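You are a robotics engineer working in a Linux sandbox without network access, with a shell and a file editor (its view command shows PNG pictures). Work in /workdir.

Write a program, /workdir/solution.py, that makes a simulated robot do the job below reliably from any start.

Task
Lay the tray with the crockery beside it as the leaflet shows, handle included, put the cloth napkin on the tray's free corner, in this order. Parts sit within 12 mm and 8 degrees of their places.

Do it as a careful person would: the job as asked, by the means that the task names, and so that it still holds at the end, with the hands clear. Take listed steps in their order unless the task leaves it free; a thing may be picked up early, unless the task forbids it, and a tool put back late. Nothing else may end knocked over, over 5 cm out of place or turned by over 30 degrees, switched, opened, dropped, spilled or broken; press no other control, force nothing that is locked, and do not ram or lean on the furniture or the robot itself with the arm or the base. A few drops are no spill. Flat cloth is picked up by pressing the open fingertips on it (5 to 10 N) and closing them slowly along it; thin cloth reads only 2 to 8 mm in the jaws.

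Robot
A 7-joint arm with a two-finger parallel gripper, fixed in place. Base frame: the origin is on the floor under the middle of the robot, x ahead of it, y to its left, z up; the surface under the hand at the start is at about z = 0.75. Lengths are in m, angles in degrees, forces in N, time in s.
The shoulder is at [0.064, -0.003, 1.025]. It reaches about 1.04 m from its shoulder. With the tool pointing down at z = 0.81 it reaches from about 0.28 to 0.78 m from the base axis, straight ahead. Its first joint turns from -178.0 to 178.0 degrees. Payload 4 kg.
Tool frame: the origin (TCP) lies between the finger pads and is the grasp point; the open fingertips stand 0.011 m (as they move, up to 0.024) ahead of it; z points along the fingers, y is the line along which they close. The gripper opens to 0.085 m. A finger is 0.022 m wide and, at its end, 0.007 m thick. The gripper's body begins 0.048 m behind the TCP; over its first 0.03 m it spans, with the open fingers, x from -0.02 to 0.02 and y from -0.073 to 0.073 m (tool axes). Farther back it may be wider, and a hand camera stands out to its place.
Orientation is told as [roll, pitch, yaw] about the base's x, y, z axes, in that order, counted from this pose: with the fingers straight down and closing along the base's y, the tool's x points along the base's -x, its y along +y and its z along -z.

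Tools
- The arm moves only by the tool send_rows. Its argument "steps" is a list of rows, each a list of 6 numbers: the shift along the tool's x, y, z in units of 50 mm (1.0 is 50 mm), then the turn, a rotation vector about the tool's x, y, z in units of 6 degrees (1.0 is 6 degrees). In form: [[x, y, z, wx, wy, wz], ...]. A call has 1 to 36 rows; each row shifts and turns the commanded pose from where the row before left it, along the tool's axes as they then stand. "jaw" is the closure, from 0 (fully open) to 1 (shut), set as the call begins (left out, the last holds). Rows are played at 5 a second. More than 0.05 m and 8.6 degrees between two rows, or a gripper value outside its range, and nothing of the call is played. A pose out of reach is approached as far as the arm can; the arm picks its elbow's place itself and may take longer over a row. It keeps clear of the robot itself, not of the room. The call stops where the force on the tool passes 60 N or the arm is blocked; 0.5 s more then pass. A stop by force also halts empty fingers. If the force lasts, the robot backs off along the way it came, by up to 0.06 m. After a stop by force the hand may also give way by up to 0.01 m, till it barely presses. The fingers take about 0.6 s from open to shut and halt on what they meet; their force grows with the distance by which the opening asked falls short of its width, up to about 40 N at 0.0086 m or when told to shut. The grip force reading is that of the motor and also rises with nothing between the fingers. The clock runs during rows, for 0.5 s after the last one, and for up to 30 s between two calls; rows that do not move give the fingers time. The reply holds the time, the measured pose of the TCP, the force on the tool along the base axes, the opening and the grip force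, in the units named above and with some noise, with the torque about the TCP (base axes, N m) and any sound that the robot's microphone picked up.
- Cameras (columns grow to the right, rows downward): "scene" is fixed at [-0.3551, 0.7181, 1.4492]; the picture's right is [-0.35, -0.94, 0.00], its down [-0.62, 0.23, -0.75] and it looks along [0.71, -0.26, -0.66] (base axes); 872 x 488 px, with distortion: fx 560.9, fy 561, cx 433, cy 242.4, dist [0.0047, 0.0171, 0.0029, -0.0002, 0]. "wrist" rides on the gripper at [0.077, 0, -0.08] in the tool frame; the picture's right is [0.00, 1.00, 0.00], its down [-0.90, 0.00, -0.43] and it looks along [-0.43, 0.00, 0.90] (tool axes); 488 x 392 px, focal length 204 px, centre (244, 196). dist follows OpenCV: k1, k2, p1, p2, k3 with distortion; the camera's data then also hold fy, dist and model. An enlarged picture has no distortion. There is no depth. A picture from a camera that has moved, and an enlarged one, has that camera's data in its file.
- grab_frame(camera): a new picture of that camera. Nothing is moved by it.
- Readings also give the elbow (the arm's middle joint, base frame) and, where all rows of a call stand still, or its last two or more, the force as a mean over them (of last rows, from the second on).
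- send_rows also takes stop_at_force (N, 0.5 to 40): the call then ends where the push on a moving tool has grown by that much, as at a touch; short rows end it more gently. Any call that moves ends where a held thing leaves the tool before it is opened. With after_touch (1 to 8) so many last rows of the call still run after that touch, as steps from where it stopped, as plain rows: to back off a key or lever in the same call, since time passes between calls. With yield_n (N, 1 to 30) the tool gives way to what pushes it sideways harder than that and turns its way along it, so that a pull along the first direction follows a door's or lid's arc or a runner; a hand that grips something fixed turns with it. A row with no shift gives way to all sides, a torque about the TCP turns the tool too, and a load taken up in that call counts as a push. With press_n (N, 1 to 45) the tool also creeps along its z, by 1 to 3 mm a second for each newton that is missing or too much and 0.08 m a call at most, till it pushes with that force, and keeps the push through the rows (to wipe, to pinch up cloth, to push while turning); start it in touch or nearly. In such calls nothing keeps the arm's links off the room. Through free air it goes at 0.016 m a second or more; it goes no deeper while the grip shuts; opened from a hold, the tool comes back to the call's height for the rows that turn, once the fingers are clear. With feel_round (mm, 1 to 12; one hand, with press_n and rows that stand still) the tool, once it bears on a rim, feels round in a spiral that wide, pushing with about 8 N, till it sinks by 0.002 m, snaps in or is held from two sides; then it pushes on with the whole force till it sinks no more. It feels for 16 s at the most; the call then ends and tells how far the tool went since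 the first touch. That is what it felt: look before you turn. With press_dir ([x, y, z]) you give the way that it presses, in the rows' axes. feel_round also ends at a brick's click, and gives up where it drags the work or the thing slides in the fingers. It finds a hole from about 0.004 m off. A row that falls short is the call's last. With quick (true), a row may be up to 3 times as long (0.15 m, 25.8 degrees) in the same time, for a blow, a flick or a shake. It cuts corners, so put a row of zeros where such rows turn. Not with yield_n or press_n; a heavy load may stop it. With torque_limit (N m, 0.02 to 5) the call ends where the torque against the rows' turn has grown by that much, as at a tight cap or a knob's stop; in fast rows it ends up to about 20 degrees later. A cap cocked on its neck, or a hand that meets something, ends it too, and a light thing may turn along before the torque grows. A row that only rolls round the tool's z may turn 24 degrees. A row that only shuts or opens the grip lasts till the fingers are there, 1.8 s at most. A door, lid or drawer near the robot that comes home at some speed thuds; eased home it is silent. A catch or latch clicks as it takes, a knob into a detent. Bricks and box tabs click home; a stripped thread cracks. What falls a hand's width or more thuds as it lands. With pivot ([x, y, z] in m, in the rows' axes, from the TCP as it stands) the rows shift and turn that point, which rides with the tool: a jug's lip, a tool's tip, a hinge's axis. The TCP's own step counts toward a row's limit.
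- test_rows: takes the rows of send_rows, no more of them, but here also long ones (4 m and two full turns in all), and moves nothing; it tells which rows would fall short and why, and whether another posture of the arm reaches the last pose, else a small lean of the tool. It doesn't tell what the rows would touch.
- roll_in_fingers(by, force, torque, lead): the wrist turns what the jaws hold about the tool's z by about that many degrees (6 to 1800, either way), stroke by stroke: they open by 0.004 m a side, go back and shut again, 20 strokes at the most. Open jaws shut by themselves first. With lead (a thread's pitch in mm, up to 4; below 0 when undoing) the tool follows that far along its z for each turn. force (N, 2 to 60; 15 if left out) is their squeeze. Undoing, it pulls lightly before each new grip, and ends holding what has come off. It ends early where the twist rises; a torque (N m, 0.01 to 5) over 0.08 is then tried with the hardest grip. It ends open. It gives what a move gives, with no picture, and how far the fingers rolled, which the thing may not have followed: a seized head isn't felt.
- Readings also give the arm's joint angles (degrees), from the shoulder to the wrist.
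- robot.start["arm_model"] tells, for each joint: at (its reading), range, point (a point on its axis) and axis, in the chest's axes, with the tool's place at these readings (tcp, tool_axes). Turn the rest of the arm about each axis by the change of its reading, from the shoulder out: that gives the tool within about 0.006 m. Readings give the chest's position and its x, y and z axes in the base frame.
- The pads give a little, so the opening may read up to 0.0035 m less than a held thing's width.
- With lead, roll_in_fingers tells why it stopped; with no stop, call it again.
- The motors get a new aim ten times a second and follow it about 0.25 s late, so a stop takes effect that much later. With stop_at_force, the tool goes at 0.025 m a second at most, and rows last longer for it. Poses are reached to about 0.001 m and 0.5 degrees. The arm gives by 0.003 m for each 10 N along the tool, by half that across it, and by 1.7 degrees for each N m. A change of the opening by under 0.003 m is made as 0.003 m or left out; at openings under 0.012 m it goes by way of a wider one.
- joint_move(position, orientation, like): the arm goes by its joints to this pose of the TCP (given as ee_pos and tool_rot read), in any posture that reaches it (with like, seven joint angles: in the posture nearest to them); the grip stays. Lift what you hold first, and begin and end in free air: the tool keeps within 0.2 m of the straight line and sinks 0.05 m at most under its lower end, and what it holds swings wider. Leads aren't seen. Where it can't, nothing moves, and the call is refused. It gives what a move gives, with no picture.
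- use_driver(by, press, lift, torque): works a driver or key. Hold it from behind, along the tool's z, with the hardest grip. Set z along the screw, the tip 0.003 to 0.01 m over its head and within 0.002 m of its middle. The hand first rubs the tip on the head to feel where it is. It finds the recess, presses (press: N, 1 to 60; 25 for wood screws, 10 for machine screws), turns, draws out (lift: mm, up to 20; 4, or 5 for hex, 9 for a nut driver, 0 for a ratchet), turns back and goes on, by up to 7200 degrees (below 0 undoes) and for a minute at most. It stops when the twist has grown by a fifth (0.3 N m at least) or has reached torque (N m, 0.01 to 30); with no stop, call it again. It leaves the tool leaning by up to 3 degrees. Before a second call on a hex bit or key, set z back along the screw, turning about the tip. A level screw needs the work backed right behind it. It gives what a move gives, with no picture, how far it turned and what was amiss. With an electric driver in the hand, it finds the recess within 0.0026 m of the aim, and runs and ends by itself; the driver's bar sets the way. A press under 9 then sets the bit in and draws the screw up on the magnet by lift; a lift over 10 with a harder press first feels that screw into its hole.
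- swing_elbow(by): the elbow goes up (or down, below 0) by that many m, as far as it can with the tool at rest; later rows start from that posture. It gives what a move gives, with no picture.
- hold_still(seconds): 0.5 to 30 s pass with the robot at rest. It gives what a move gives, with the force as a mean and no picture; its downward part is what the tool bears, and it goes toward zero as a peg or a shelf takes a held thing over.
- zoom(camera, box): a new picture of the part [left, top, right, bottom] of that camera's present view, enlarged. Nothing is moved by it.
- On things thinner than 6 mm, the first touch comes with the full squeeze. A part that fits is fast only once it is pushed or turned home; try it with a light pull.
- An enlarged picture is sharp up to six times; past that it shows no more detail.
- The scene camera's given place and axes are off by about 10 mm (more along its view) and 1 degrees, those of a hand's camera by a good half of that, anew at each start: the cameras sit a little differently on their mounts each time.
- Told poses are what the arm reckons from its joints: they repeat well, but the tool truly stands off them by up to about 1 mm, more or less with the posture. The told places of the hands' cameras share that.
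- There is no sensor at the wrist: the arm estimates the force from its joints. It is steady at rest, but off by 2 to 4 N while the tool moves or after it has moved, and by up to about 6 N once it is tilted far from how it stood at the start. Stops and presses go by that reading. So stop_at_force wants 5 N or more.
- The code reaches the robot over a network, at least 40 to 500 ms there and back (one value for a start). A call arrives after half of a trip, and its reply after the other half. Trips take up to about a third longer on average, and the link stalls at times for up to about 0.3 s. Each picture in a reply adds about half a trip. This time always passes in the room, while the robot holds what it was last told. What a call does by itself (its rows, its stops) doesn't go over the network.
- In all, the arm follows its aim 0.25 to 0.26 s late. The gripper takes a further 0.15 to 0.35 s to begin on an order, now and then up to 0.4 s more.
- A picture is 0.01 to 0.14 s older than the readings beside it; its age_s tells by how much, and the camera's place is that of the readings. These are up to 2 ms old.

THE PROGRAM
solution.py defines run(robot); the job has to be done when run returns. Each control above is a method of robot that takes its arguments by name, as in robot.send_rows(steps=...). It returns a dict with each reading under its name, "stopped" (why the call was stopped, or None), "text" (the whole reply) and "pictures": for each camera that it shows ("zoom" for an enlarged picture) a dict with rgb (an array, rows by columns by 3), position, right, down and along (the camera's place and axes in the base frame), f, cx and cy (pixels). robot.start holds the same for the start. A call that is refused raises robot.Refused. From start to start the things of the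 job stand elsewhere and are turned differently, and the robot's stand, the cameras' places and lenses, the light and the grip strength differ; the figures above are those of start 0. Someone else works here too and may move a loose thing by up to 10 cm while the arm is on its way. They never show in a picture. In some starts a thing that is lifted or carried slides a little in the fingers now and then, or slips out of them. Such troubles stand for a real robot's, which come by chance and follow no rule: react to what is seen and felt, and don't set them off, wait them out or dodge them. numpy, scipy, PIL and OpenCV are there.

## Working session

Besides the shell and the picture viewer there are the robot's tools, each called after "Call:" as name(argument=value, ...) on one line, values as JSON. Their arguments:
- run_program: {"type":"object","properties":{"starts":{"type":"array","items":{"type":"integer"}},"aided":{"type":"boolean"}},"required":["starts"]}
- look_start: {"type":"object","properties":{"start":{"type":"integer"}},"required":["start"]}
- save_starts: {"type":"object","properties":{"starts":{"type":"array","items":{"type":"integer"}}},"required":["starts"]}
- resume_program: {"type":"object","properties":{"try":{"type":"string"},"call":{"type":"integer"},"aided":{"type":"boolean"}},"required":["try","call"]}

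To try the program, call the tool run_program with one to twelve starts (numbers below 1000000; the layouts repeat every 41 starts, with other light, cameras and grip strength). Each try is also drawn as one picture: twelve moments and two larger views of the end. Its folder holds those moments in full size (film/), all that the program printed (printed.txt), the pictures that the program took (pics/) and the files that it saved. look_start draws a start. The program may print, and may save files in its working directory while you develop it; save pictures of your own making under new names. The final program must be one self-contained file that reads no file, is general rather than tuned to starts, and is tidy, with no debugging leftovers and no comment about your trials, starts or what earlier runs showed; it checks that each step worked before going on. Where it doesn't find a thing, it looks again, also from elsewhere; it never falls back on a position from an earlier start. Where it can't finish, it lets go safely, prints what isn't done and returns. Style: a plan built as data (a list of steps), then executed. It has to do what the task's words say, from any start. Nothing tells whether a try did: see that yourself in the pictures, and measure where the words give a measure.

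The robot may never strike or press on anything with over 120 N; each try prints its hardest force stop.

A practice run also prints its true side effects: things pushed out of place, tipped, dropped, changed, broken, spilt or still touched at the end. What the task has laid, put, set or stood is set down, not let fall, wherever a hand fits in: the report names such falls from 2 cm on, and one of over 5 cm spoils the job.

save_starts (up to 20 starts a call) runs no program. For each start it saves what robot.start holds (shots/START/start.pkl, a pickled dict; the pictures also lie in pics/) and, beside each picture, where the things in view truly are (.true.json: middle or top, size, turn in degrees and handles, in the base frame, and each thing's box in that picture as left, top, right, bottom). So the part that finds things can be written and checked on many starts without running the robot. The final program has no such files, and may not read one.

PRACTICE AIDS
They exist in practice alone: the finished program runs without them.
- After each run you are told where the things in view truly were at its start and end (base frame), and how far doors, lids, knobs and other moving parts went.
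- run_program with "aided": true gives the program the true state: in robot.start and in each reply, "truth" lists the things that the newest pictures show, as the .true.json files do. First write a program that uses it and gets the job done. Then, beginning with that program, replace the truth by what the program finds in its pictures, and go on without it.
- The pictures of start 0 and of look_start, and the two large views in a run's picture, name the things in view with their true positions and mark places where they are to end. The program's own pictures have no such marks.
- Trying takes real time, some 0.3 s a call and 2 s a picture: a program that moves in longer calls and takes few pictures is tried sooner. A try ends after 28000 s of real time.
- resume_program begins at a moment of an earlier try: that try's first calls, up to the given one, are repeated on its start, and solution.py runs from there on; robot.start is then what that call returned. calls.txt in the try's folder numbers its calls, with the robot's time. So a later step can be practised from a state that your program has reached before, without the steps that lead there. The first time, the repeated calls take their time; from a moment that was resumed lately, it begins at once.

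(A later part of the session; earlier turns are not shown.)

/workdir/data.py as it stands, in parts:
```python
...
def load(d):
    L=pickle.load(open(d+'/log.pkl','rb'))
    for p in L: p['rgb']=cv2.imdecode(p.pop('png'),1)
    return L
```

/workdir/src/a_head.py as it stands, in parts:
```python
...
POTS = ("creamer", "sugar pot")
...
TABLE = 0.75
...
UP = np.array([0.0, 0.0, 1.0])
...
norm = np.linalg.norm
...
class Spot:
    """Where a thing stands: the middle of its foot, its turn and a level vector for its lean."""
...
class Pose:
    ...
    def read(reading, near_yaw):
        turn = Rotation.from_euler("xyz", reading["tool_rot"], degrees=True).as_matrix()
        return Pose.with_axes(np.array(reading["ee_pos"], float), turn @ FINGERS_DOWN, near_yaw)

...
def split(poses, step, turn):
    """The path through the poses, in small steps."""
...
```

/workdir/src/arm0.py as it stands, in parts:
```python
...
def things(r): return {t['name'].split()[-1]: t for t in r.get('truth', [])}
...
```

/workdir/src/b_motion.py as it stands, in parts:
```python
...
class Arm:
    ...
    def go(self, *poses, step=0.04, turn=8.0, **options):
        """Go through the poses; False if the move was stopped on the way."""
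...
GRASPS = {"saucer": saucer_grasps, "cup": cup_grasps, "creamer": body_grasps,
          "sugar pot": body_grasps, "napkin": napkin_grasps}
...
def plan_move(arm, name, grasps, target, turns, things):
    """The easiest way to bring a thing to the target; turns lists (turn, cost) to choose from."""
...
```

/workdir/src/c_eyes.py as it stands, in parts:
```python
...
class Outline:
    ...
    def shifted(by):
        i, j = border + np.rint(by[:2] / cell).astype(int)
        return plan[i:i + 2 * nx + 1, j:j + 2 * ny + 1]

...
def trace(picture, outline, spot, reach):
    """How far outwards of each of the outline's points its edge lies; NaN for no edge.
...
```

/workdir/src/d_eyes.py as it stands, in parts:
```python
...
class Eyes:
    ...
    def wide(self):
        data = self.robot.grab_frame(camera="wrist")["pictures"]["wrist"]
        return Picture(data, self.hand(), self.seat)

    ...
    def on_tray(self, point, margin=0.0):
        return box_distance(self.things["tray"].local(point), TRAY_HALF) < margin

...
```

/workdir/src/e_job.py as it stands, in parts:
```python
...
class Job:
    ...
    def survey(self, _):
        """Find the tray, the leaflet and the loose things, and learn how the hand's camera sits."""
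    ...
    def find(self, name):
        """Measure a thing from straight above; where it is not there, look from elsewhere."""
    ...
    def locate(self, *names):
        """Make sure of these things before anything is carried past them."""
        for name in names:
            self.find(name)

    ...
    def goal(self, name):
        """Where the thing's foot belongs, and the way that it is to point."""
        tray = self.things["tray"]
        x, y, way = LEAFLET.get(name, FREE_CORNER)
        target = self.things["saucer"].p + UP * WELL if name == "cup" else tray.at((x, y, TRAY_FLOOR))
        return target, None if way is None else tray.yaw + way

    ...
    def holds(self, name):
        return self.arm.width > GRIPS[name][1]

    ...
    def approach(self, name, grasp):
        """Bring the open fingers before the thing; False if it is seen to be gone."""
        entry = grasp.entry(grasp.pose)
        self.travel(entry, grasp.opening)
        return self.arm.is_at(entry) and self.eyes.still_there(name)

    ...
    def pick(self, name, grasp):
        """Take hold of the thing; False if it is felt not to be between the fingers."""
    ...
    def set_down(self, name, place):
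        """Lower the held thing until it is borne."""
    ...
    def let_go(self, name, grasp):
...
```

```bash
cd /workdir && cat src/d_eyes.py src/z_dev.py src/x_drop.py; cat build.sh xd.sh p.sh v.py
```

```text
# ------------------------------------------------------------------------ the eyes

class Eyes:
    """Takes the pictures, and keeps the spots of the things that they showed."""

    def __init__(self, robot, arm):
        self.robot, self.arm = robot, arm
        self.seat = np.zeros(6)
        self.things = {}

    def hand(self):
        return self.arm.pose.put(hand_spheres(self.arm.width))

    def scene(self):
        return Picture(self.robot.grab_frame(camera="scene")["pictures"]["scene"])

    def wide(self):
        data = self.robot.grab_frame(camera="wrist")["pictures"]["wrist"]
        return Picture(data, self.hand(), self.seat)

    def enlarged(self, wide, name, spot):
        radius, height = SIZES.get(name, (0.08, 0.0))
        pixels = wide.project(spot.at(circle(radius * 1.25 + 0.022) + UP * height))
        size = wide.logs.shape[1::-1]
        box = np.clip([np.nanmin(pixels, axis=0), np.nanmax(pixels, axis=0)], 0, size)
        reply = self.robot.zoom(camera="wrist", box=box.astype(int).ravel().tolist())
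        return Picture(reply["pictures"]["zoom"], self.hand(), self.seat)

    def find_tray(self, pictures):
        """Search all within reach for the tray; its y axis points away from the robot."""
        spot, score = sweep(pictures, OUTLINES["tray"], Spot(UP * TABLE), 0.95, range(0, 180, 4), 0.007)
        if score < 0.7:
            return False
        facing = bearing(spot.p) - 90
        self.things["tray"] = Spot(spot.p, facing + wrap(spot.yaw - facing, 180))
        return True

    def follow_tray(self, pictures, slack=0.005):
        """Note where the tray stands now, if it has moved; False if too little of it shows."""
        outline, old = OUTLINES["tray"], self.things["tray"]
        spot, score = sweep(pictures, outline, old, 0.12, range(-16, 17, 2), 0.004)
        if score < 0.6:
            return False
        spot, share = settle(pictures, outline, spot, True, 0.0015)
        if share > 0.6 and (apart(spot.p, old.p) > slack or abs(spot.yaw - old.yaw) > 400 * slack):
            for name in LOOSE:
                if name in self.things and self.on_tray(self.things[name].p):
                    rider = self.things[name]
                    self.things[name] = Spot(spot.at(old.local(rider.p)),
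                                             rider.yaw + spot.yaw - old.yaw, rider.lean)
            self.things["tray"] = spot
        return share > 0.6

    def find_leaflet(self, pictures):
        tray = self.things["tray"]
        spot, score = sweep(pictures, OUTLINES["leaflet"], Spot(tray.at((0, 0.22, 0)), tray.yaw),
                            (0.25, 0.12), range(-20, 21), 0.003)
        if score > 0.6:
            self.things["leaflet"] = spot
        return score > 0.6

    def learn_seat(self, pictures, names, slack=0.002):
        """Correct the hand camera's seat by these things; the pictures come back corrected."""
        marks = {name: self.things[name] for name in names if name in self.things}
        self.seat = calibrate(pictures, marks, self.seat, slack)
        return [Picture(*picture.source, self.seat) for picture in pictures]

    def standing(self, name, spot):
        """The spot, level and at the height of what it stands on."""
        height = TABLE + TRAY_FLOOR * self.on_tray(spot.p)
        if name == "cup" and self.over_saucer(spot.p):
            height = self.things["saucer"].p[2] + WELL
        return Spot(np.r_[spot.p[:2], height], spot.yaw)

    def on_tray(self, point, margin=0.0):
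        return box_distance(self.things["tray"].local(point), TRAY_HALF) < margin

    def over_saucer(self, point):
        return "saucer" in self.things and apart(point, self.things["saucer"].p) < 0.09

    def on_leaflet(self, points):
        x, y, _ = np.moveaxis(self.things["leaflet"].local(points), -1, 0)
        return (y > 0) & (np.abs(x) < LEAFLET_HALF + y)

    def rim(self, name, spot):
        """The outline that a thing shows at that spot."""
        return CUP_OVER_SAUCER if name == "cup" and self.over_saucer(spot.p) else OUTLINES[name]

    def cloth(self, picture, near):
        """The spot of a rumpled napkin: the nearest pale patch that is no other thing, or None."""
        cell = 0.002
        x, y = np.mgrid[-75:76, -75:76] * cell
        grid = near + np.dstack([x, y, np.full_like(x, 0.006)])
        shade = picture.shade(PALE, grid)
        if np.isnan(shade).all():
            return None
        pale = (shade > np.nanpercentile(shade, 20) + 0.45) & ~self.on_leaflet(grid)
        rays = (picture.place - grid) / (picture.place - grid)[..., 2:]
        for name in SIZES.keys() & self.things.keys():
            radius, height = SIZES[name]
            for rise in np.linspace(0, height, 4):
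                pale &= apart(grid + rays * rise, self.things[name].p) > radius + 0.003
        pale = cv2.morphologyEx(np.uint8(pale), cv2.MORPH_OPEN, np.ones((7, 7), np.uint8))
        count, labels = cv2.connectedComponents(pale)
        patches = [grid[labels == label] for label in range(1, count)]
        patches = [patch for patch in patches if 0.003 < len(patch) * cell ** 2 < 0.025]
        if not patches:
            return None
        patch = min(patches, key=lambda patch: apart(patch.mean(axis=0), near))
        square, yaw = self.things["tray"].yaw, cv2.minAreaRect(np.float32(patch[:, :2]))[2]
        return self.standing("napkin", Spot(patch.mean(axis=0), square + wrap(yaw - square, 90)))

    def search(self, pictures, name, near=None, least=0.7):
        """The rough spot of a loose thing, anywhere or near a point; None if it does not show."""
        def barred(points):
            taken = self.on_leaflet(points)
            for other in SIZES.keys() & self.things.keys() - {name}:
                if {name, other} != {"cup", "saucer"}:
                    taken |= apart(points, self.things[other].p) < SIZES[other][0]
            if name in POTS:
                # The two are of a size; only the sugar pot is teal.
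                teal = np.float32(mean_shade(pictures, TEAL, points + UP * 0.042) > 0.33)
                taken |= (cv2.blur(teal, (9, 9)) > 0.5) != (name == "sugar pot")
            return taken

        tray = self.things["tray"]
        middle, half = (tray.at((0, -0.07, 0.002)), (0.52, 0.3)) if near is None else (near, 0.12)
        turns, cell = (range(-45, 45, 5), 0.003) if name == "napkin" else ((0,), 0.002)
        spot, score = sweep(pictures, OUTLINES[name], Spot(middle, tray.yaw), half, turns, cell, barred)
        if name == "cup" and score > least:
            spot, _ = sweep(pictures, CUP_HANDLE, spot, 0, range(0, 360, 3))
        elif name == "cup" and "saucer" in self.things:
            well = Spot(self.things["saucer"].p + UP * WELL)
            spot, _ = sweep(pictures, CUP_OVER_SAUCER, well, 0.08, cell=0.0015)
            spot, score = sweep(pictures, CUP_HANDLE, spot, 0.003, range(0, 360, 3), 0.0015)
        elif name == "napkin" and score <= least and near is None and name in self.things:
            return self.cloth(pictures[0], self.things[name].p)
        return self.standing(name, spot) if score > least else None

    def watch(self, picture):
        """Note where the tray and the things beside it stand now, if they have plainly moved."""
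        self.follow_tray([picture])
        for name in LOOSE:
            old = self.things.get(name)
            if old is not None and not self.on_tray(old.p):
                spot = self.search([picture], name, old.p, 0.92)
                if spot is not None and apart(spot.p, old.p) > 0.02:
                    self.things[name] = spot

    def measure(self, pictures, name, rough):
        """A thing's exact spot from enlarged pictures, with its lean if there are several.

        The first picture is from straight above. None if the thing does not show there.
        """
        rim = self.rim(name, rough)
        if len(pictures) > 1:
            spot, share = perch(pictures, rim, Spot(rough.p + UP * 0.006, rough.yaw))
            rough = spot if share > 0.5 else rough
        above = pictures[:1]
        if name == "napkin":
            spot, share = settle(above, rim, rough, True, 0.004)
            rumpled = self.cloth(pictures[0], rough.p) if share < 0.8 else None
            if rumpled is not None:
                return rumpled
        elif name == "creamer":
            spot, _ = settle(above, rim, rough)
            spot, _ = sweep(above, CREAMER_RIM, spot, 0.001, range(0, 360, 3), 0.0004)
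            spot, share = settle(above, CREAMER_RIM, spot, True, 0.0007)
        elif name == "cup":
            spot, share = settle(above, rim, sweep(above, rim, rough, 0.006, cell=0.001)[0])
            spot, score = sweep(above, CUP_HANDLE, spot, 0, np.arange(0, 360, 0.5), 0.0007)
            share = min(share + 0.25, score)
        else:
            spot, share = settle(above, rim, rough)
        if norm(spot.lean) < 4:
            spot = self.standing(name, Spot(spot.at(UP * rim.height), spot.yaw))
        return spot if share > 0.55 else None

    def still_there(self, name):
        """Whether a new picture shows the thing where it was measured."""
        known, picture = self.things[name], self.wide()
        for outline in {OUTLINES[name], self.rim(name, known)}:
            spot, score = sweep([picture], outline, known, 0.015, cell=0.0015)
            if score > 0.4 and apart(spot.p, known.p) < (0.006 if name in POTS else 0.009):
                return True
        rumpled = self.cloth(picture, known.p) if name == "napkin" else None
        return rumpled is not None and apart(rumpled.p, known.p) < 0.02


# ---- development harness
import pickle, time, traceback
NAMES = {'saucer': 'saucer', 'cup': 'cup', 'creamer': 'creamer', 'pot': 'sugar pot', 'napkin': 'napkin', 'tray': 'tray', 'leaflet': 'leaflet', 'corner': 'corner'}
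def true_spots(T):
    out = {}
    for k, t in T.items():
        if k not in NAMES: continue
        n = NAMES[k]; p = np.array(t.get('centre', t.get('top')), float); yaw = t.get('yaw', 0.0)
        if n in SIZES: p[2] -= SIZES[n][1] / 2; p[2] = max(p[2], TABLE) if t['tilt'] < 3 else p[2]
        if n == 'cup': p -= heading(yaw) * 0.0145
        if n == 'creamer': yaw += 180
        if n == 'napkin':
            c = np.array(t['corners'], np.float32)[:, :2].copy(); (x, y), _, a = cv2.minAreaRect(c)
            ty = T['corner']['yaw'] if 'corner' in T else -44; yaw = ty + wrap(a - ty, 90); p[2] = TABLE if p[2] < 0.755 else 0.754
        if n == 'tray': p[2] = TABLE
        if n == 'leaflet': p[2] = TABLE; p -= heading(yaw + 90) * 0.0965
        out[n] = Spot(p, yaw)
    c = out.pop('corner', None)
    if c is not None and 'tray' not in out:
        out['tray'] = Spot(c.at((-0.082, 0.0345, -0.004)), c.yaw)
    if 'leaflet' not in out and 'tray' in out: out['leaflet'] = Spot(out['tray'].at((0, 0.13, 0)), out['tray'].yaw)
    return out
class Proxy:
    def __init__(s, robot):
        s.robot = robot; s.start = robot.start; s.Refused = robot.Refused; s.tag = 'start'; s.log = []; s.last = robot.start; s.T = {}; s.n = 0; s.out = open('trace.txt', 'w'); s.eyes = None
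        s.note(robot.start, 'start')
    def say(s, *a): print(*a, file=s.out, flush=True)
    def note(s, r, kind, kw=None):
        for t in r.get('truth') or []:
            k = t['name'].split()[-1]; o = s.T.get(k); c = t.get('centre', t.get('top'))
            if k not in NAMES: continue
            if o is not None and (norm(np.subtract(c, o.get('centre', o.get('top')))) > 0.0025 or abs(wrap(t.get('yaw', 0) - o.get('yaw', 0))) > 2 or abs(t.get('tilt', 0) - o.get('tilt', 0)) > 2):
                s.say('     true', k, o.get('centre', o.get('top')), '->', c, 'yaw', o.get('yaw'), '->', t.get('yaw'), 'tilt', t.get('tilt'), '@', s.tag)
            s.T[k] = t
        for cam, p in (r.get('pictures') or {}).items():
            p = dict(p); rgb = p.pop('rgb')
            s.log.append(dict(p, png=cv2.imencode('.png', rgb)[1], cam=(kw or {}).get('camera', cam), zoom=cam == 'zoom', tag=s.tag, call=s.n, truth=dict(s.T), reading={k: s.last[k] for k in ('ee_pos', 'tool_rot', 'gripper_width')},
                              seat=None if s.eyes is None else s.eyes.seat, things=None if s.eyes is None else {k: (v.p, v.yaw) for k, v in s.eyes.things.items()}))
    def __getattr__(s, name):
        def call(**kw):
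            try: r = getattr(s.robot, name)(**kw)
            except s.Refused as e: s.say('REFUSED', name, e); raise
            s.n += 1
            if 'ee_pos' in r and name not in ('grab_frame', 'zoom'):
                s.last = r
                extra = [k + ':' + str(v) for k, v in r.items() if not k.startswith(('mean', 'stopped')) and k not in ('text', 'time', 'ee_pos', 'tool_rot', 'force', 'ft_torque', 'gripper_width', 'grip_force', 'joint angles', 'elbow', "joints allow a turn about the tool's z of", 'chest position', 'chest axes', 'truth', 'pictures')]
                s.say(s.n, s.tag, 't=%.0f' % r['time'], 'n=%d' % len(kw.get('steps', [])), r['ee_pos'], 'F', r['force'], 'w', r['gripper_width'], 'g', r['grip_force'], 'q', [int(q) for q in r['joint angles']], ('STOP ' + r['stopped'][:60]) if r['stopped'] else '', ('EXTRA ' + str(extra)[:200]) if extra else '')
            if name == 'test_rows' and 'would fall short' in r: s.say('   TEST', r['text'][:150])
            s.note(r, name, kw)
            return r
        return call
def _watch(cls, meth, show=None, tag=False):
    f = getattr(cls, meth)
    def g(self, *a, **k):
        R = self.arm.robot; R.eyes = getattr(self, 'eyes', self)
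        if tag: R.tag = meth + ' ' + a[0]
        r = f(self, *a, **k)
        if show: R.say(meth.upper(), show(self, a, r))
        return r
    setattr(cls, meth, g)
def _vs(R, name, spot):
    if spot is None: return 'None'
    t = true_spots(R.T).get(name); s = '%s %.1f' % (spot.p.round(4).tolist(), wrap(spot.yaw))
    return s if t is None else s + ' err %.1f mm %.1f deg' % (apart(spot.p, t.p) * 1000, wrap(spot.yaw - t.yaw, 360 if name in ('cup', 'creamer', 'tray', 'leaflet') else 90 if name == 'napkin' else 1e-3))
_watch(Job, 'survey', lambda s, a, r: 'seat %s %s\n   ' % ((s.eyes.seat[:3] * 1000).round(1), np.degrees(s.eyes.seat[3:]).round(2)) + '\n   '.join(n + ' ' + _vs(s.arm.robot, n, v) for n, v in s.things.items()), True)
_watch(Job, 'find', lambda s, a, r: a[0] + ' ' + _vs(s.arm.robot, a[0], r) + ('' if 'saucer' not in s.things else ' off %.1f mm %.1f deg' % (apart(r.p, s.goal(a[0])[0]) * 1000, wrap((s.goal(a[0])[1] or r.yaw) - r.yaw))) + ' tray ' + _vs(s.arm.robot, 'tray', s.things['tray']), True)
_watch(Job, 'pick', lambda s, a, r: (a[0], r, 'lean', a[1].pose.lean.round().tolist(), 'cost %.1f' % a[1].cost), True)
_watch(Job, 'carry', lambda s, a, r: (a[0], r, 'turn %.0f' % (a[1].place.yaw - a[1].grasp.pose.yaw), 'lift %.3f' % (a[1].route[0].p[2] - a[1].grasp.pose.p[2])), True)
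_watch(Job, 'approach', None, True); _watch(Job, 'look_round', lambda s, a, r: a[0] + ' ' + _vs(s.arm.robot, a[0], r) + ('' if r is None else ' lean %s' % r.lean.round().tolist()), True); _watch(Job, 'slide', lambda s, a, r: '')
_watch(Job, 'set_down', None, True); _watch(Job, 'let_go', None, True)
_watch(Eyes, 'watch', lambda s, a, r: ' '.join(n[:3] + ('' if n not in true_spots(s.robot.T) else ':%.0f' % (apart(v.p, true_spots(s.robot.T)[n].p) * 1000)) for n, v in s.things.items()))
_watch(Eyes, 'measure', lambda s, a, r: 'ok' if r else 'FAILED')
_watch(Eyes, 'still_there', lambda s, a, r: (a[0], r))
_run = run
def run(robot):
    proxy = Proxy(robot); t = time.time()
    try: _run(proxy)
    finally:
        pickle.dump(proxy.log, open('log.pkl', 'wb')); proxy.say('real %.0f s' % (time.time() - t))

def _drops(robot):
    job = Job(robot); arm, eyes = job.arm, job.eyes
    job.survey('table'); job.locate('sugar pot', 'creamer', 'cup')
    tray = job.things['tray']
    rng = np.random.default_rng(int(robot.start["pictures"]["scene"]["rgb"].sum()))
    for name, where in DROPS(rng):
        try:
            if where is None:
                job.lay(name); continue
            spot = job.find(name)
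            target = tray.at(where)
            move = plan_move(arm, name, GRASPS[name](spot), target, [(t, abs(t) / 45) for t in range(-135, 136, 15)], job.things)
            if not (job.approach(name, move.grasp) and job.pick(name, move.grasp)): continue
            arm.go(move.route[0], step=0.01); arm.go(*move.route[1:], step=0.016, turn=5)
            robot.tag = 'drop ' + name
            arm.stay(4, opening=move.grasp.opening + 0.015); arm.go(move.grasp.entry(arm.pose), step=0.01)
            job.things[name] = Spot(np.r_[target[:2], TABLE])
            job.look_down(target, 0.3); t = robot.T[name.split()[-1]]; p = np.array(t['centre'])
            print('DROPPED', name, np.round(where, 3), tray.local(p).round(3), t.get('tilt'), t.get('lies_open'), robot.n)
            if t.get('tilt', 0) > 60: continue
            job.lay(name); t = robot.T[name.split()[-1]]
            print('   laid', tray.local(np.array(t['centre'])).round(3), t.get('yaw'), t.get('tilt'), t.get('lies_open'), robot.n)
        except Unfinished as e: print(name, e)
_run = _drops
def rims(rng):
    u = rng.uniform
    return [('saucer', (0.149 + u(-0.045, 0.045), u(-0.01, 0.03), 0.016)), ('cup', (-0.149 + u(-0.03, 0.03), u(-0.04, 0.0), 0.016)),
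            ('creamer', (-0.05, -0.107 + u(-0.018, 0.018), 0.016)), ('sugar pot', (0.03, -0.107 + u(-0.018, 0.018), 0.016))]
def slopes(rng):
    u = rng.uniform
    return [('saucer', None), ('cup', (*(heading(u(120, 270))[:2] * u(0.015, 0.06) + (-0.0575, 0)), 0.026)),
            ('creamer', (0.05, -0.107 + u(-0.018, 0.018), 0.016)), ('sugar pot', (0.149 + u(-0.018, 0.018), 0.0, 0.016))]
def mixed(rng):
    u = rng.uniform
    cup = (-0.149 + u(-0.025, 0.0), u(-0.04, 0.0), 0.016) if u() < 0 else (*(heading(u(120, 270))[:2] * u(0.015, 0.06) + (-0.0575, 0)), 0.026)
    return [('saucer', (0.149 + u(-0.05, 0.02), u(-0.01, 0.03), 0.016)), ('cup', cup),
            ('creamer', (0.04, -0.107 + u(0.01, 0.018), 0.012)), ('sugar pot', (0.149 - u(0.004, 0.016), -0.02, 0.012)), ('napkin', (u(0.07, 0.1), u(-0.13, -0.04), 0.004))]
#!/bin/bash
# ./build.sh final | dev [extra python line]
cd /workdir
if [ "$1" = final ]; then cat src/a_head.py src/b_motion.py src/c_eyes.py src/d_eyes.py src/e_job.py > solution.py
else (cat src/a_head.py src/b_motion.py src/c_eyes.py src/d_eyes.py src/e_job.py src/z_dev.py; echo "$2") > solution.py; fi
python3 -c "import solution"
#!/bin/bash
cd /workdir; (cat src/a_head.py src/b_motion.py src/c_eyes.py src/d_eyes.py src/e_job.py src/z_dev.py src/x_drop.py; echo "$1") > solution.py; python3 -c "import solution"
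#!/bin/bash
for n in "$@"; do for d in /workdir/runs/$(printf %03d ${n%%_*})_start${S:-*}; do echo "== $d"; grep -E "${G:-.}" $d/trace.txt | grep -v '^ *$' | cut -c1-${W:-260}; done; done
import sys,pickle,glob,cv2,numpy as np
from mont import mont
def rundir(n):
    n=str(n)
    if ':' in n:
        a,b=n.split(':'); return glob.glob('/workdir/runs/%03d_start%s'%(int(a),b))[0]
    return glob.glob('/workdir/runs/%03d_*'%int(n))[0]
def load(n):
    L=pickle.load(open(rundir(n)+'/log.pkl','rb'))
    for p in L: p['rgb']=cv2.imdecode(p.pop('png'),1)
    return L
if __name__=='__main__':
    L=load(sys.argv[1])
    idx=eval(sys.argv[4]) if len(sys.argv)>4 else range(2,len(L))
    mont([L[i]['rgb'][...,::-1] for i in idx],'tmp/a.png',cols=int(sys.argv[2]),scale=float(sys.argv[3]),labels=[f"{i} {L[i]['tag']}" for i in idx])
    print(len(L))
```

```bash
cd /workdir && S=14 W=230 ./p.sh 23 | sed -n 60,125p; ls runs/023_start14; cat runs/023_start14/printed.txt
```

```text
STILL_THERE ('cup', True)
45 pick cup t=78 n=9 [0.3457, 0.5761, 0.8203] F [0.9, 1.2, 2.0] w 0.0319 g 0.0 q [48, 56, -29, 66, 23, 56, 111]  
46 pick cup t=79 n=4 [0.3461, 0.5758, 0.8204] F [0.9, 1.3, 2.4] w 0.0067 g 36.8 q [48, 56, -29, 66, 23, 56, 111]  
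PICK ('cup', True, 'lean', [-1.0, 8.0, 0.0], 'cost 0.1')
47 carry cup t=81 n=5 [0.3463, 0.576, 0.8675] F [0.5, 1.2, -2.6] w 0.0067 g 36.5 q [47, 53, -30, 63, 22, 62, 112]  
     true cup [0.349, 0.636, 0.784] -> [0.348, 0.637, 0.827] yaw 53.0 -> 55.0 tilt 1 @ carry cup
48 carry cup t=87 n=28 [0.468, 0.54, 0.8658] F [-2.1, 0.7, -1.9] w 0.0067 g 36.9 q [57, 58, 2, 44, 6, 74, 13]  
     true cup [0.348, 0.637, 0.827] -> [0.522, 0.511, 0.826] yaw 55.0 -> -62.0 tilt 1 @ carry cup
49 set_down cup t=90 n=10 [0.4682, 0.5405, 0.8364] F [-1.4, 1.3, -0.6] w 0.0067 g 36.8 q [56, 60, 1, 46, 6, 71, 12] STOP stopped in row 10: the force on the tool changed by as much  
     true cup [0.522, 0.511, 0.826] -> [0.522, 0.511, 0.796] yaw -62.0 -> -63.0 tilt 0 @ set_down cup
50 set_down cup t=92 n=2 [0.4677, 0.5408, 0.8362] F [0.6, 1.6, -0.5] w 0.0067 g 36.8 q [57, 59, 1, 47, 6, 70, 12] STOP stopped in row 2: the force on the tool changed by as much a 
51 let_go cup t=94 n=4 [0.4678, 0.5408, 0.8363] F [0.5, 0.8, 1.6] w 0.0324 g 0.0 q [57, 59, 1, 47, 6, 70, 12]  
52 let_go cup t=95 n=5 [0.4625, 0.5422, 0.8797] F [1.0, 0.4, 0.3] w 0.0324 g 0.2 q [57, 57, 1, 44, 6, 76, 13]  
CARRY ('cup', np.True_, 'turn -117', 'lift 0.046')
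53 find cup t=96 n=1 [0.4622, 0.5422, 0.8902] F [-0.2, 2.2, -0.6] w 0.0324 g 0.1 q [57, 57, 1, 43, 6, 77, 13]  
54 find cup t=98 n=4 [0.4717, 0.475, 0.9705] F [1.5, 3.8, -0.8] w 0.0852 g 0.1 q [49, 41, 1, 60, -1, 70, 1]  
WATCH tra:0 lea:13 sau:1 cup:1 cre:1 sug:0 nap:1
MEASURE ok
FIND cup [0.5144, 0.5247, 0.761] -62.0 err 1.2 mm 0.0 deg off 0.5 mm -2.2 deg tray [0.5562, 0.4827, 0.75] -44.2 err 0.4 mm -0.2 deg
57 find creamer t=101 n=8 [0.2012, 0.5085, 0.9106] F [-0.2, 1.9, 1.9] w 0.0852 g 0.0 q [70, 31, -6, 90, 5, 50, -3]  
WATCH tra:0 lea:13 sau:1 cup:1 cre:1 sug:0 nap:1
MEASURE ok
FIND creamer [0.2188, 0.5727, 0.75] 156.0 err 0.4 mm 0.0 deg off 433.0 mm -20.2 deg tray [0.5562, 0.4827, 0.75] -44.2 err 0.4 mm -0.2 deg
61 approach creamer t=105 n=6 [0.2038, 0.557, 0.8899] F [0.6, 0.2, 1.5] w 0.0643 g 0.0 q [87, 35, 10, 91, 6, 39, -39]  
62 approach creamer t=106 n=3 [0.203, 0.5568, 0.8467] F [-0.8, 0.8, 1.8] w 0.0643 g 0.0 q [87, 38, 10, 94, 7, 32, -40]  
STILL_THERE ('creamer', True)
64 pick creamer t=110 n=12 [0.216, 0.5701, 0.79] F [-0.3, 1.9, 0.9] w 0.0643 g 0.0 q [86, 45, 10, 93, 6, 26, -40]  
65 pick creamer t=112 n=4 [0.216, 0.5701, 0.7896] F [-0.1, 1.9, 0.6] w 0.0415 g 37.1 q [86, 45, 10, 93, 6, 26, -40]  
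PICK ('creamer', True, 'lean', [13.0, 13.0, 0.0], 'cost 1.0')
66 carry creamer t=113 n=3 [0.2161, 0.5701, 0.8187] F [-1.5, 1.9, 0.5] w 0.0415 g 37.0 q [85, 43, 9, 91, 6, 31, -39]  
     true creamer [0.219, 0.573, 0.777] -> [0.219, 0.573, 0.806] yaw -24.0 -> -25.0 tilt 0 @ carry creamer
67 carry creamer t=121 n=36 [0.6262, 0.4445, 0.8214] F [-1.0, -1.9, 4.4] w 0.0389 g 36.6 q [40, 55, 2, 61, 3, 45, -15]  
     true saucer [0.515, 0.524, 0.765] -> [0.505, 0.595, 0.765] yaw 4.0 -> 37.0 tilt 0 @ carry creamer
     true cup [0.522, 0.511, 0.796] -> [0.518, 0.589, 0.796] yaw -62.0 -> -29.0 tilt 0 @ carry creamer
     true creamer [0.219, 0.573, 0.806] -> [0.62, 0.441, 0.782] yaw -25.0 -> -52.0 tilt 23 @ carry creamer
     true napkin [0.473, 0.322, 0.752] -> [0.488, 0.281, 0.752] yaw None -> None tilt None @ carry creamer
     true corner [0.591, 0.402, 0.754] -> [0.635, 0.534, 0.754] yaw -44.0 -> -11.0 tilt None @ carry creamer
     true tray [0.556, 0.483, 0.757] -> [0.561, 0.583, 0.757] yaw -44.0 -> -11.0 tilt 0 @ carry creamer
     true leaflet [0.693, 0.672, 0.883] -> [0.735, 0.757, 0.883] yaw -46.0 -> -34.0 tilt 0 @ carry creamer
68 carry creamer t=123 n=3 [0.6432, 0.4889, 0.8212] F [-1.3, -3.0, 4.5] w 0.0389 g 36.5 q [43, 62, 3, 46, 3, 53, -19]  
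     true saucer [0.505, 0.595, 0.765] -> [0.488, 0.613, 0.765] yaw 37.0 -> 49.0 tilt 0 @ carry creamer
     true cup [0.518, 0.589, 0.796] -> [0.502, 0.609, 0.796] yaw -29.0 -> -17.0 tilt 0 @ carry creamer
     true creamer [0.62, 0.441, 0.782] -> [0.635, 0.485, 0.783] yaw -52.0 -> -54.0 tilt 30 @ carry creamer
     true corner [0.635, 0.534, 0.754] -> [0.628, 0.578, 0.754] yaw -11.0 -> 0.0 tilt None @ carry creamer
     true tray [0.561, 0.583, 0.757] -> [0.546, 0.612, 0.757] yaw -11.0 -> 0.0 tilt 0 @ carry creamer
     true leaflet [0.735, 0.757, 0.883] -> [0.749, 0.786, 0.883] yaw -34.0 -> -33.0 tilt 0 @ carry creamer
69 set_down creamer t=124 n=8 [0.6449, 0.4893, 0.8211] F [1.1, 0.7, 1.0] w 0.0389 g 36.3 q [43, 62, 3, 47, 3, 53, -18] STOP stopped in row 3: the force on the tool changed by as much a 
70 set_down creamer t=126 n=8 [0.6452, 0.4902, 0.8208] F [-0.5, 1.3, 1.6] w 0.0389 g 36.4 q [43, 62, 3, 46, 3, 53, -18] STOP stopped in row 4: the force on the tool changed by as much a 
     true creamer [0.636, 0.485, 0.783] -> [0.636, 0.486, 0.783] yaw -54.0 -> -55.0 tilt 35 @ set_down creamer
71 let_go creamer t=128 n=4 [0.6441, 0.4895, 0.8207] F [-1.3, 0.6, 0.5] w 0.0636 g 0.0 q [43, 62, 3, 47, 3, 53, -19]  
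     true creamer [0.636, 0.486, 0.783] -> [0.606, 0.477, 0.777] yaw -55.0 -> -58.0 tilt 0 @ let_go creamer
72 let_go creamer t=129 n=6 [0.6272, 0.4817, 0.8772] F [0.7, 1.3, 0.9] w 0.0636 g 0.1 q [43, 56, 3, 50, 3, 56, -19]  
CARRY ('creamer', np.True_, 'turn -20', 'lift 0.028')
73 find creamer t=130 n=1 [0.6277, 0.4814, 0.8904] F [0.6, 1.1, 1.0] w 0.0636 g 0.0 q [43, 55, 3, 48, 3, 58, -18]  
74 find creamer t=132 n=4 [0.5941, 0.4516, 0.9102] F [0.3, 1.0, 0.0] w 0.0852 g 0.0 q [39, 55, -3, 43, 2, 72, 0]  
WATCH tra:130 lea:126 sau:93 cup:92 cre:42 sug:0 nap:45
76 find creamer t=134 n=2 [0.5569, 0.4359, 0.9102] F [0.1, 3.2, 0.9] w 0.0852 g 0.0 q [39, 48, -3, 57, 3, 66, -1]  
WATCH tra:130 lea:126 sau:93 cup:92 cre:42 sug:0 nap:45
MEASURE ok
FIND creamer [0.605, 0.4765, 0.754] 122.8 err 1.1 mm 0.8 deg off 42.8 mm 13.0 deg tray [0.5562, 0.4827, 0.75] -44.2 err 129.7 mm -44.2 deg
79 look_round creamer t=136 n=2 [0.5567, 0.4331, 0.9405] F [-0.5, 1.5, 1.1] w 0.0852 g 0.0 q [39, 47, -3, 54, 2, 70, -1]  
WATCH tra:130 lea:126 sau:93 cup:92 cre:1 sug:0 nap:3
82 look_round creamer t=138 n=2 [0.59, 0.3911, 0.9401] F [0.2, 1.3, 0.1] w 0.0852 g 0.1 q [35, 47, -2, 54, 2, 70, 0]  
WATCH tra:130 lea:126 sau:93 cup:92 cre:1 sug:0 nap:3
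85 look_round creamer t=140 n=4 [0.523, 0.476, 0.9397] F [-0.1, 1.3, 0.5] w 0.0852 g 0.1 q [44, 48, -4, 52, 3, 71, -1]  
WATCH tra:130 lea:126 sau:93 cup:92 cre:1 sug:0 nap:3
calls.txt
film
film.png
log.pkl
pics
printed.txt
solution.py
trace.txt
Stopped: the creamer was not found standing on the table or the tray.
Not done: lay creamer; lay sugar pot; check saucer, cup, creamer, sugar pot; lay napkin; check saucer, cup, creamer, sugar pot; withdraw hand
```

```bash
cd /workdir && for d in runs/0{1[0-9],2[0-9]}_*; do [ -f $d/trace.txt ] && grep -E " (pick|carry|set_down) (creamer|sugar pot)" $d/trace.txt | grep -v true | awk -v d=$d '{ for(i=1;i<=NF;i++) if($i=="w") w=$(i+1); for(i=1;i<=NF;i++) if($i=="g") g=$(i+1); printf "%s:%s%s:%s/%s ", $1,substr($2,1,1),substr($3,1,1),w,g } END {print " " d}'; done | cut -c1-420 | tail -40
```

```text
63:pc:0.0643/0.1 64:pc:0.0643/0.1 73:pc:0.0643/0.2 74:pc:0.0643/0.0 76:pc:0.0643/0.1 77:pc:0.0413/21.6 78:cc:0.0413/21.8 79:cc:0.0413/21.9 80:sc:0.0413/21.0  runs/015_start13
48:pc:0.0642/0.1 49:pc:0.0642/0.0 51:pc:0.0642/0.1 52:pc:0.0414/39.2 53:cc:0.0414/38.8 54:cc:0.0414/38.1 55:cc:0.0414/38.3 56:sc:0.0414/38.5  runs/015_start15
 runs/016_start13
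60:pc:0.0642/0.1 61:pc:0.0642/0.1 63:pc:0.0642/0.0 64:pc:0.0414/38.6 65:cc:0.0414/38.9 66:cc:0.0414/38.7 67:cc:0.0414/38.3 68:sc:0.0414/38.9 79:ps:0.0642/0.1 80:ps:0.0642/0.0 82:ps:0.0642/0.0 83:ps:0.046/38.3 84:cs:0.046/39.3 85:cs:0.046/38.5 86:ss:0.046/38.9  runs/016_start15
81:pc:0.064/0.0 82:pc:0.064/0.2 84:pc:0.064/0.1 85:pc:0.0413/40.7 86:cc:0.0413/40.7 87:cc:0.0413/41.1 88:cc:0.0413/41.4 89:sc:0.0413/40.6 100:ps:0.064/0.0 101:ps:0.064/0.0 103:ps:0.064/0.1 104:ps:0.0464/40.7 105:cs:0.0464/40.9 106:cs:0.0464/41.3 107:ss:0.0464/40.0  runs/017_start1
76:pc:0.0643/0.1 77:pc:0.0643/0.1 79:pc:0.0643/0.2 80:pc:0.0415/21.9 81:cc:0.0415/21.8 82:cc:0.0415/21.8 83:cc:0.0415/21.4 84:sc:0.0413/22.1 92:pc:0.0643/0.1 93:pc:0.0643/0.1 95:pc:0.0643/0.1 96:pc:0.0408/21.5 97:cc:0.0408/21.7 98:cc:0.0408/22.0 99:sc:0.0408/22.1 110:ps:0.064/0.0 111:ps:0.064/0.1 120:ps:0.064/0.1 121:ps:0.064/0.1 123:ps:0.064/0.1 124:ps:0.0449/21.3 125:cs:0.0449/21.0 126:cs:0.0449/21.0 127:ss:0.0449/
60:pc:0.0644/0.1 61:pc:0.0644/0.1 63:pc:0.0644/0.0 64:pc:0.041/37.8 65:cc:0.041/38.4 66:cc:0.041/38.4 67:cc:0.041/38.1 68:sc:0.041/38.4 79:ps:0.064/0.0 80:ps:0.064/0.1 82:ps:0.064/0.1 83:ps:0.0449/38.6 84:cs:0.0449/38.6 85:cs:0.0449/38.1 86:ss:0.0449/37.8  runs/017_start3
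78:pc:0.0644/0.1 79:pc:0.0644/0.1 81:pc:0.0644/0.0 82:pc:0.042/36.1 83:cc:0.042/35.9 84:cc:0.042/35.7 85:cc:0.042/35.9 86:sc:0.042/35.6 97:ps:0.0644/0.0 98:ps:0.0644/0.2 100:ps:0.0644/0.0 101:ps:0.0452/33.7 102:cs:0.0452/33.1 103:cs:0.0452/33.7 104:ss:0.0452/34.1  runs/017_start8
 runs/018_start1
 runs/018_start8
 runs/019_start13
 runs/019_start22
 runs/019_start3
 runs/019_start5
62:pc:0.0643/0.1 63:pc:0.0643/0.0 65:pc:0.0643/0.1 66:pc:0.0415/37.8 67:cc:0.0415/36.9 68:cc:0.0415/36.7 69:cc:0.0415/37.3 70:sc:0.0415/36.7 81:ps:0.0643/0.0 82:ps:0.0643/0.1 84:ps:0.0643/0.1 85:ps:0.0464/36.8 86:cs:0.0364/1.7 94:ps:0.0643/0.0 95:ps:0.0643/0.0 97:ps:0.0643/0.0 98:ps:0.046/36.7 99:cs:0.046/37.5 100:cs:0.046/37.2 101:ss:0.046/37.1  runs/020_start14
75:pc:0.0643/0.0 76:pc:0.0643/0.1 85:pc:0.0643/0.0 86:pc:0.0643/0.0 88:pc:0.0643/0.0 89:pc:0.0415/40.6 90:cc:0.0415/40.9 91:cc:0.0415/40.5 92:cc:0.0415/41.0 93:sc:0.0415/41.0 104:ps:0.0643/0.1 105:ps:0.0643/0.0 107:ps:0.0643/0.0 108:ps:0.0462/40.5 109:cs:0.0462/40.8 110:cs:0.0462/40.6 111:ss:0.0462/40.4  runs/020_start22
75:pc:0.0645/0.1 76:pc:0.0645/0.0 78:pc:0.0645/0.1 79:pc:0.0416/33.6 80:cc:0.0416/33.7 81:cc:0.0413/33.3 82:sc:0.0413/32.7 90:pc:0.064/0.0 91:pc:0.064/0.1 93:pc:0.064/0.0 94:pc:0.0413/33.7 95:cc:0.0413/33.7 96:cc:0.0413/33.8 97:sc:0.0413/33.7 108:ps:0.064/0.2 109:ps:0.0645/0.1 111:ps:0.064/0.1 112:ps:0.0459/34.0 113:cs:0.0459/33.7 114:cs:0.0459/33.7 115:ss:0.0459/33.7  runs/020_start28
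75:pc:0.0644/0.0 76:pc:0.0644/0.0 78:pc:0.0644/0.1 79:pc:0.0403/38.6 80:cc:0.0403/38.2 81:cc:0.0403/38.2 82:sc:0.0403/38.2 93:ps:0.0644/0.1 94:ps:0.0644/0.0 96:ps:0.0644/0.1 97:ps:0.0465/41.1 98:cs:0.0465/40.9 99:cs:0.0465/40.9 100:ss:0.0465/40.9  runs/020_start40
 runs/020_start8
60:pc:0.064/0.2 61:pc:0.064/0.0 63:pc:0.064/0.1 64:pc:0.0416/28.4 65:cc:0.0416/29.4 66:cc:0.0416/28.5 67:cc:0.0416/29.1 68:sc:0.0411/28.6 79:ps:0.0645/0.1 80:ps:0.0645/0.1 82:ps:0.0645/0.1 83:ps:0.0452/27.6 84:cs:0.0452/27.9 85:cs:0.0452/27.7 86:ss:0.0452/27.8  runs/020_start9
76:pc:0.0644/0.1 77:pc:0.0644/0.0 79:pc:0.0644/0.1 80:pc:0.0416/39.8 81:pc:0.0416/39.5 82:pc:0.0416/39.5 104:ps:0.0644/0.1 105:ps:0.0644/0.0 107:ps:0.0644/0.1 108:ps:0.0452/37.0 109:ps:0.0452/36.8 110:ps:0.0452/36.9  runs/021_start0
76:pc:0.0644/0.0 77:pc:0.0644/0.1 79:pc:0.0644/0.0 80:pc:0.0408/25.4 81:pc:0.0408/25.5 82:pc:0.0408/25.4 104:ps:0.064/0.0 105:ps:0.064/0.0 107:ps:0.064/0.0 108:ps:0.0444/24.2 109:ps:0.0444/24.9 110:ps:0.0444/24.4  runs/021_start2
80:pc:0.0642/0.0 81:pc:0.0642/0.2 83:pc:0.0642/0.2 84:pc:0.041/39.7 85:pc:0.041/40.0 86:pc:0.041/39.6 108:ps:0.0638/0.0 109:ps:0.0638/0.0 111:ps:0.0638/0.0 112:ps:0.0452/39.6 113:ps:0.0452/39.7 114:ps:0.0452/39.0  runs/021_start4
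37:pc:0.0644/0.0 38:pc:0.0644/0.0 45:ps:0.0644/0.0 46:ps:0.0644/0.1 48:ps:0.0644/0.2 49:ps:0.0443/33.6 50:ps:0.0443/33.0 51:ps:0.0443/32.5  runs/021_start5
76:pc:0.0643/0.1 77:pc:0.0643/0.1 79:pc:0.0643/0.1 80:pc:0.0413/30.6 81:pc:0.0413/30.6 82:pc:0.0404/28.8 104:ps:0.0643/0.0 105:ps:0.0643/0.1 107:ps:0.0643/0.1 108:ps:0.0444/28.5 109:ps:0.0444/28.1 110:ps:0.0444/28.8  runs/021_start6
76:pc:0.064/0.0 77:pc:0.064/0.0 79:pc:0.064/0.0 80:pc:0.0416/35.9 81:pc:0.0416/35.1 82:pc:0.0416/35.5 104:ps:0.0644/0.0 105:ps:0.0644/0.1 107:ps:0.0644/0.1 108:ps:0.0448/33.4 109:ps:0.0448/33.1 110:ps:0.0448/33.3  runs/021_start7
109:pc:0.064/0.2 110:pc:0.042/20.2 111:pc:0.042/19.5 112:pc:0.042/20.4 134:pc:0.064/0.2 135:pc:0.0416/19.8 136:cc:0.0416/19.6 137:cc:0.0416/19.7 138:sc:0.0416/19.8 152:ps:0.0644/0.1 153:ps:0.0448/18.5 154:ps:0.0448/18.8 155:ps:0.0448/18.2  runs/022_start11
133:pc:0.0643/0.1 134:pc:0.0413/36.7 135:pc:0.0413/36.3 136:pc:0.0413/36.6 149:ps:0.0643/0.0 150:ps:0.0449/34.4 151:ps:0.0343/0.0 152:ps:0.0343/0.0 173:ps:0.0643/0.2 174:ps:0.0451/34.7 175:cs:0.0451/34.7 176:cs:0.0451/35.2 177:ss:0.0451/34.7  runs/022_start14
165:pc:0.0644/0.0 166:pc:0.0417/41.1 167:pc:0.0417/41.0 168:pc:0.0305/0.2 183:pc:0.0644/0.1 184:pc:0.0417/41.2 185:cc:0.0417/40.5 186:cc:0.0417/40.5 187:sc:0.0417/41.0 201:ps:0.0644/0.1 202:ps:0.0448/37.8 203:ps:0.0448/37.5 204:ps:0.0448/37.2  runs/022_start40
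122:pc:0.0644/0.0 123:pc:0.0418/35.8 124:pc:0.0418/35.6 125:pc:0.0418/36.4 147:pc:0.0644/0.0 148:pc:0.0407/34.3 149:cc:0.0407/34.0 150:cc:0.0407/34.6 151:sc:0.0407/34.1 165:ps:0.0644/0.1 166:ps:0.0446/33.3 167:ps:0.0446/33.8 168:ps:0.0446/33.2  runs/022_start5
64:pc:0.0643/0.0 65:pc:0.0415/37.1 66:cc:0.0415/37.0 67:cc:0.0389/36.6 68:cc:0.0389/36.5 69:sc:0.0389/36.3 70:sc:0.0389/36.4 92:pc:0.0643/0.1 93:pc:0.0413/36.3 94:cc:0.0413/36.3 95:cc:0.0413/36.2 96:sc:0.0413/36.1 97:sc:0.0413/36.5  runs/023_start14
87:pc:0.0643/0.0 88:pc:0.0415/41.0 89:cc:0.0415/40.9 90:cc:0.0415/40.4 91:cc:0.0415/40.9 92:sc:0.0415/40.7 106:ps:0.0643/0.0 107:ps:0.0459/40.7 108:cs:0.0459/40.9 109:cs:0.0459/40.7 110:ss:0.0459/41.0  runs/023_start22
72:pc:0.064/0.0 73:pc:0.0413/35.3 74:cc:0.0413/35.1 75:cc:0.0413/34.3 76:cc:0.0413/34.5 77:sc:0.0413/35.0 101:ps:0.064/0.1 102:ps:0.0458/35.0 103:cs:0.0458/34.9 104:cs:0.0458/35.0 105:ss:0.0458/35.2  runs/023_start31
87:pc:0.0644/0.1 88:pc:0.0417/41.1 89:cc:0.0417/40.6 90:cc:0.0412/40.3 91:sc:0.0412/40.0 111:pc:0.0641/0.1 112:pc:0.0412/40.3 113:cc:0.0412/40.6 114:cc:0.0412/40.7 115:sc:0.0412/41.0 129:ps:0.0644/0.1 130:ps:0.0465/40.9 131:cs:0.0465/40.6 132:cs:0.0465/40.9 133:ss:0.0465/40.9  runs/023_start40
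63:pc:0.0644/0.1 64:pc:0.0407/34.7 65:cc:0.0407/34.6 66:cc:0.0407/34.4 67:cc:0.0407/34.7 68:sc:0.0407/34.2 82:ps:0.0641/0.1 83:ps:0.0446/35.1 84:cs:0.0446/34.1 85:cs:0.0446/35.5 86:ss:0.0446/34.4  runs/023_start5
63:pc:0.0644/0.2 64:pc:0.0416/35.5 65:cc:0.0416/36.5 66:cc:0.0416/35.8 67:cc:0.0416/35.6 68:sc:0.0416/35.9 82:ps:0.0644/0.0 83:ps:0.0452/33.8 84:cs:0.0452/33.9 85:cs:0.0452/33.9 86:ss:0.0452/33.6  runs/023_start8
```

```bash
cd /workdir && ls runs/023_start14/film runs/023_start14/pics | head -40; sed -n 62,75p runs/023_start14/calls.txt | cut -c1-250; python3 - <<'E'
import json,glob
for f in glob.glob('shots/14/pics/*scene*.true.json')[:1]:
    for t in json.load(open(f)): print(t)
E
```

```text
runs/023_start14/film:
00_0s.png
01_18s.png
02_38s.png
03_57s.png
04_73s.png
05_94s.png
06_113s.png
07_137s.png
08_161s.png
09_189s.png
10_223s.png
11_252s.png

runs/023_start14/pics:
000_scene.json
000_scene.png
000_wrist.json
000_wrist.png
001_scene.json
001_scene.png
004_wrist.json
004_wrist.png
006_wrist.json
006_wrist.png
009_wrist.json
009_wrist.png
012_wrist.json
012_wrist.png
013_zoom.json
013_zoom.png
015_wrist.json
015_wrist.png
016_zoom.json
016_zoom.png
019_wrist.json
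019_wrist.png
020_zoom.json
020_zoom.png
022_wrist.json
62 106.5 s send_rows
63 106.8 s grab_frame
64 110.0 s send_rows
65 112.1 s send_rows
66 113.4 s send_rows
67 121.4 s send_rows
68 122.7 s send_rows
69 124.1 s send_rows
70 125.7 s send_rows
71 127.5 s send_rows
72 129.4 s send_rows
73 130.4 s send_rows
74 132.1 s send_rows
75 132.3 s grab_frame
time_s
things
```

```bash
cd /workdir && for d in runs/0{1[0-9],2[0-9]}_*; do [ -f $d/trace.txt ] && grep -E "true .*@ (carry|set_down)" $d/trace.txt | awk -v d=$d '{print d, $0}' ; done > tmp/carry.txt; wc -l tmp/carry.txt; python3 - <<'E'
import re,glob
# relative slides: TCP z change vs thing z change
for d in sorted(glob.glob('/workdir/runs/0*')):
    try: L=open(d+'/trace.txt').read().split('\n')
    except: continue
    prev=None; cur=None
    for l in L:
        m=re.match(r'(\d+) (\w+) ([a-z ]+?) t=(\d+) n=(\d+) \[(.*?)\].* w ([\d.]+)',l)
        if m:
            prev=cur; cur=(int(m[1]),m[2],m[3],[float(x) for x in m[6].split(',')],float(m[7]),int(m[5]))
            continue
        m=re.match(r'\s+true (\w+) \[(.*?)\] -> \[(.*?)\].*tilt (\w+) @ carry (.*)',l)
        if m and prev and m[5].endswith(m[1]) and m[1] in ('cup','creamer','pot','saucer'):
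            a=[float(x) for x in m[2].split(',')]; b=[float(x) for x in m[3].split(',')]
            dz=(b[2]-a[2])-(cur[3][2]-prev[3][2])
            if prev[1]=='carry' and abs(dz)>0.003 or prev[1]=='pick' and abs(dz)>(0.006 if m[1]!='saucer' else 0.025):
                print(d[-14:],cur[0],m[1],'lift' if prev[1]=='pick' else 'way','dz %.0f'%(dz*1000),'w',prev[4],cur[4],'tilt',m[4],'n',cur[5])
E
```

```text
407 tmp/carry.txt
ns/015_start13 18 saucer way dz -3 w 0.004 0.004 tilt 16 n 20
uns/017_start8 49 cup lift dz -16 w 0.0064 0.0108 tilt 17 n 4
uns/017_start8 50 cup way dz 12 w 0.0108 0.006 tilt 4 n 29
ns/020_start14 48 cup way dz -6 w 0.0067 0.0067 tilt 1 n 36
ns/020_start14 86 pot lift dz -27 w 0.0464 0.0364 tilt 1 n 3
uns/020_start8 29 saucer lift dz -61 w 0.006 0.0 tilt 0 n 7
uns/020_start8 43 saucer way dz -35 w 0.0036 0.0 tilt 14 n 22
ns/022_start40 124 cup way dz -8 w 0.0059 0.0056 tilt 5 n 36
ns/023_start14 67 creamer way dz -27 w 0.0415 0.0389 tilt 23 n 36
```

```bash
cd /workdir && cp -r src bak/src_023 && cat > src/x_slip.py <<'E'

def _shuttle(robot):
    job = Job(robot); arm, eyes = job.arm, job.eyes
    job.survey('table'); job.locate('sugar pot', 'creamer', 'cup')
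    tray = job.things['tray']; home = {n: job.things[n].p.copy() for n in POTS}
    for k in range(ROUNDS):
        for name in POTS:
            try:
                spot = job.find(name)
                target = job.goal(name)[0] if not eyes.on_tray(spot.p) else home[name]
                move = plan_move(arm, name, GRASPS[name](spot), target, [(t, abs(t) / 45) for t in range(-135, 136, 15)], job.things)
                if not (job.approach(name, move.grasp) and job.pick(name, move.grasp)): continue
                robot.tag = 'carry ' + name
                route = [p.shifted(UP * EXTRA) for p in move.route]
                key = name.split()[-1]; rel0 = (np.array(robot.T[key]['centre']) - arm.pose.p) @ arm.pose.axes
                eyes.wide()
                path = [route[0]] + split(route, 0.045, 20)[1:]
                last = 0
                for i, pose in enumerate(path):
                    ok = arm.go(pose, step=0.016, turn=5)
                    rel = (np.array(robot.T[key]['centre']) - arm.pose.p) @ arm.pose.axes - rel0
                    if i % 3 == 0 or norm(rel) > last + 0.003: eyes.wide()
                    if norm(rel) > last + 0.003 or not ok: print(k, name, 'leg', i, 'of', len(path), 'call', robot.n, (rel * 1000).round(), 'tilt', robot.T[key]['tilt'], 'z', robot.T[key]['centre'][2], 'w', arm.width, arm.reading['stopped']); last = norm(rel)
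                    if not ok or not job.holds(name) or norm(rel) > 0.02: break
                if job.holds(name): job.set_down(name, arm.pose.shifted(UP * (move.place.p[2] - arm.pose.p[2])))
                job.let_go(name, move.grasp)
                job.things[name] = Spot(np.r_[robot.T[key]['centre'][:2], TABLE])
                print(k, name, 'end tilt', robot.T[key]['tilt'], 't', arm.reading['time'])
            except Unfinished as e: print(name, e)
_run = _shuttle
E
(cat src/a_head.py src/b_motion.py src/c_eyes.py src/d_eyes.py src/e_job.py src/z_dev.py src/x_slip.py; echo "ROUNDS, EXTRA = 4, 0.016") > solution.py; python3 -c "import solution"
```

```text
(no output)
```

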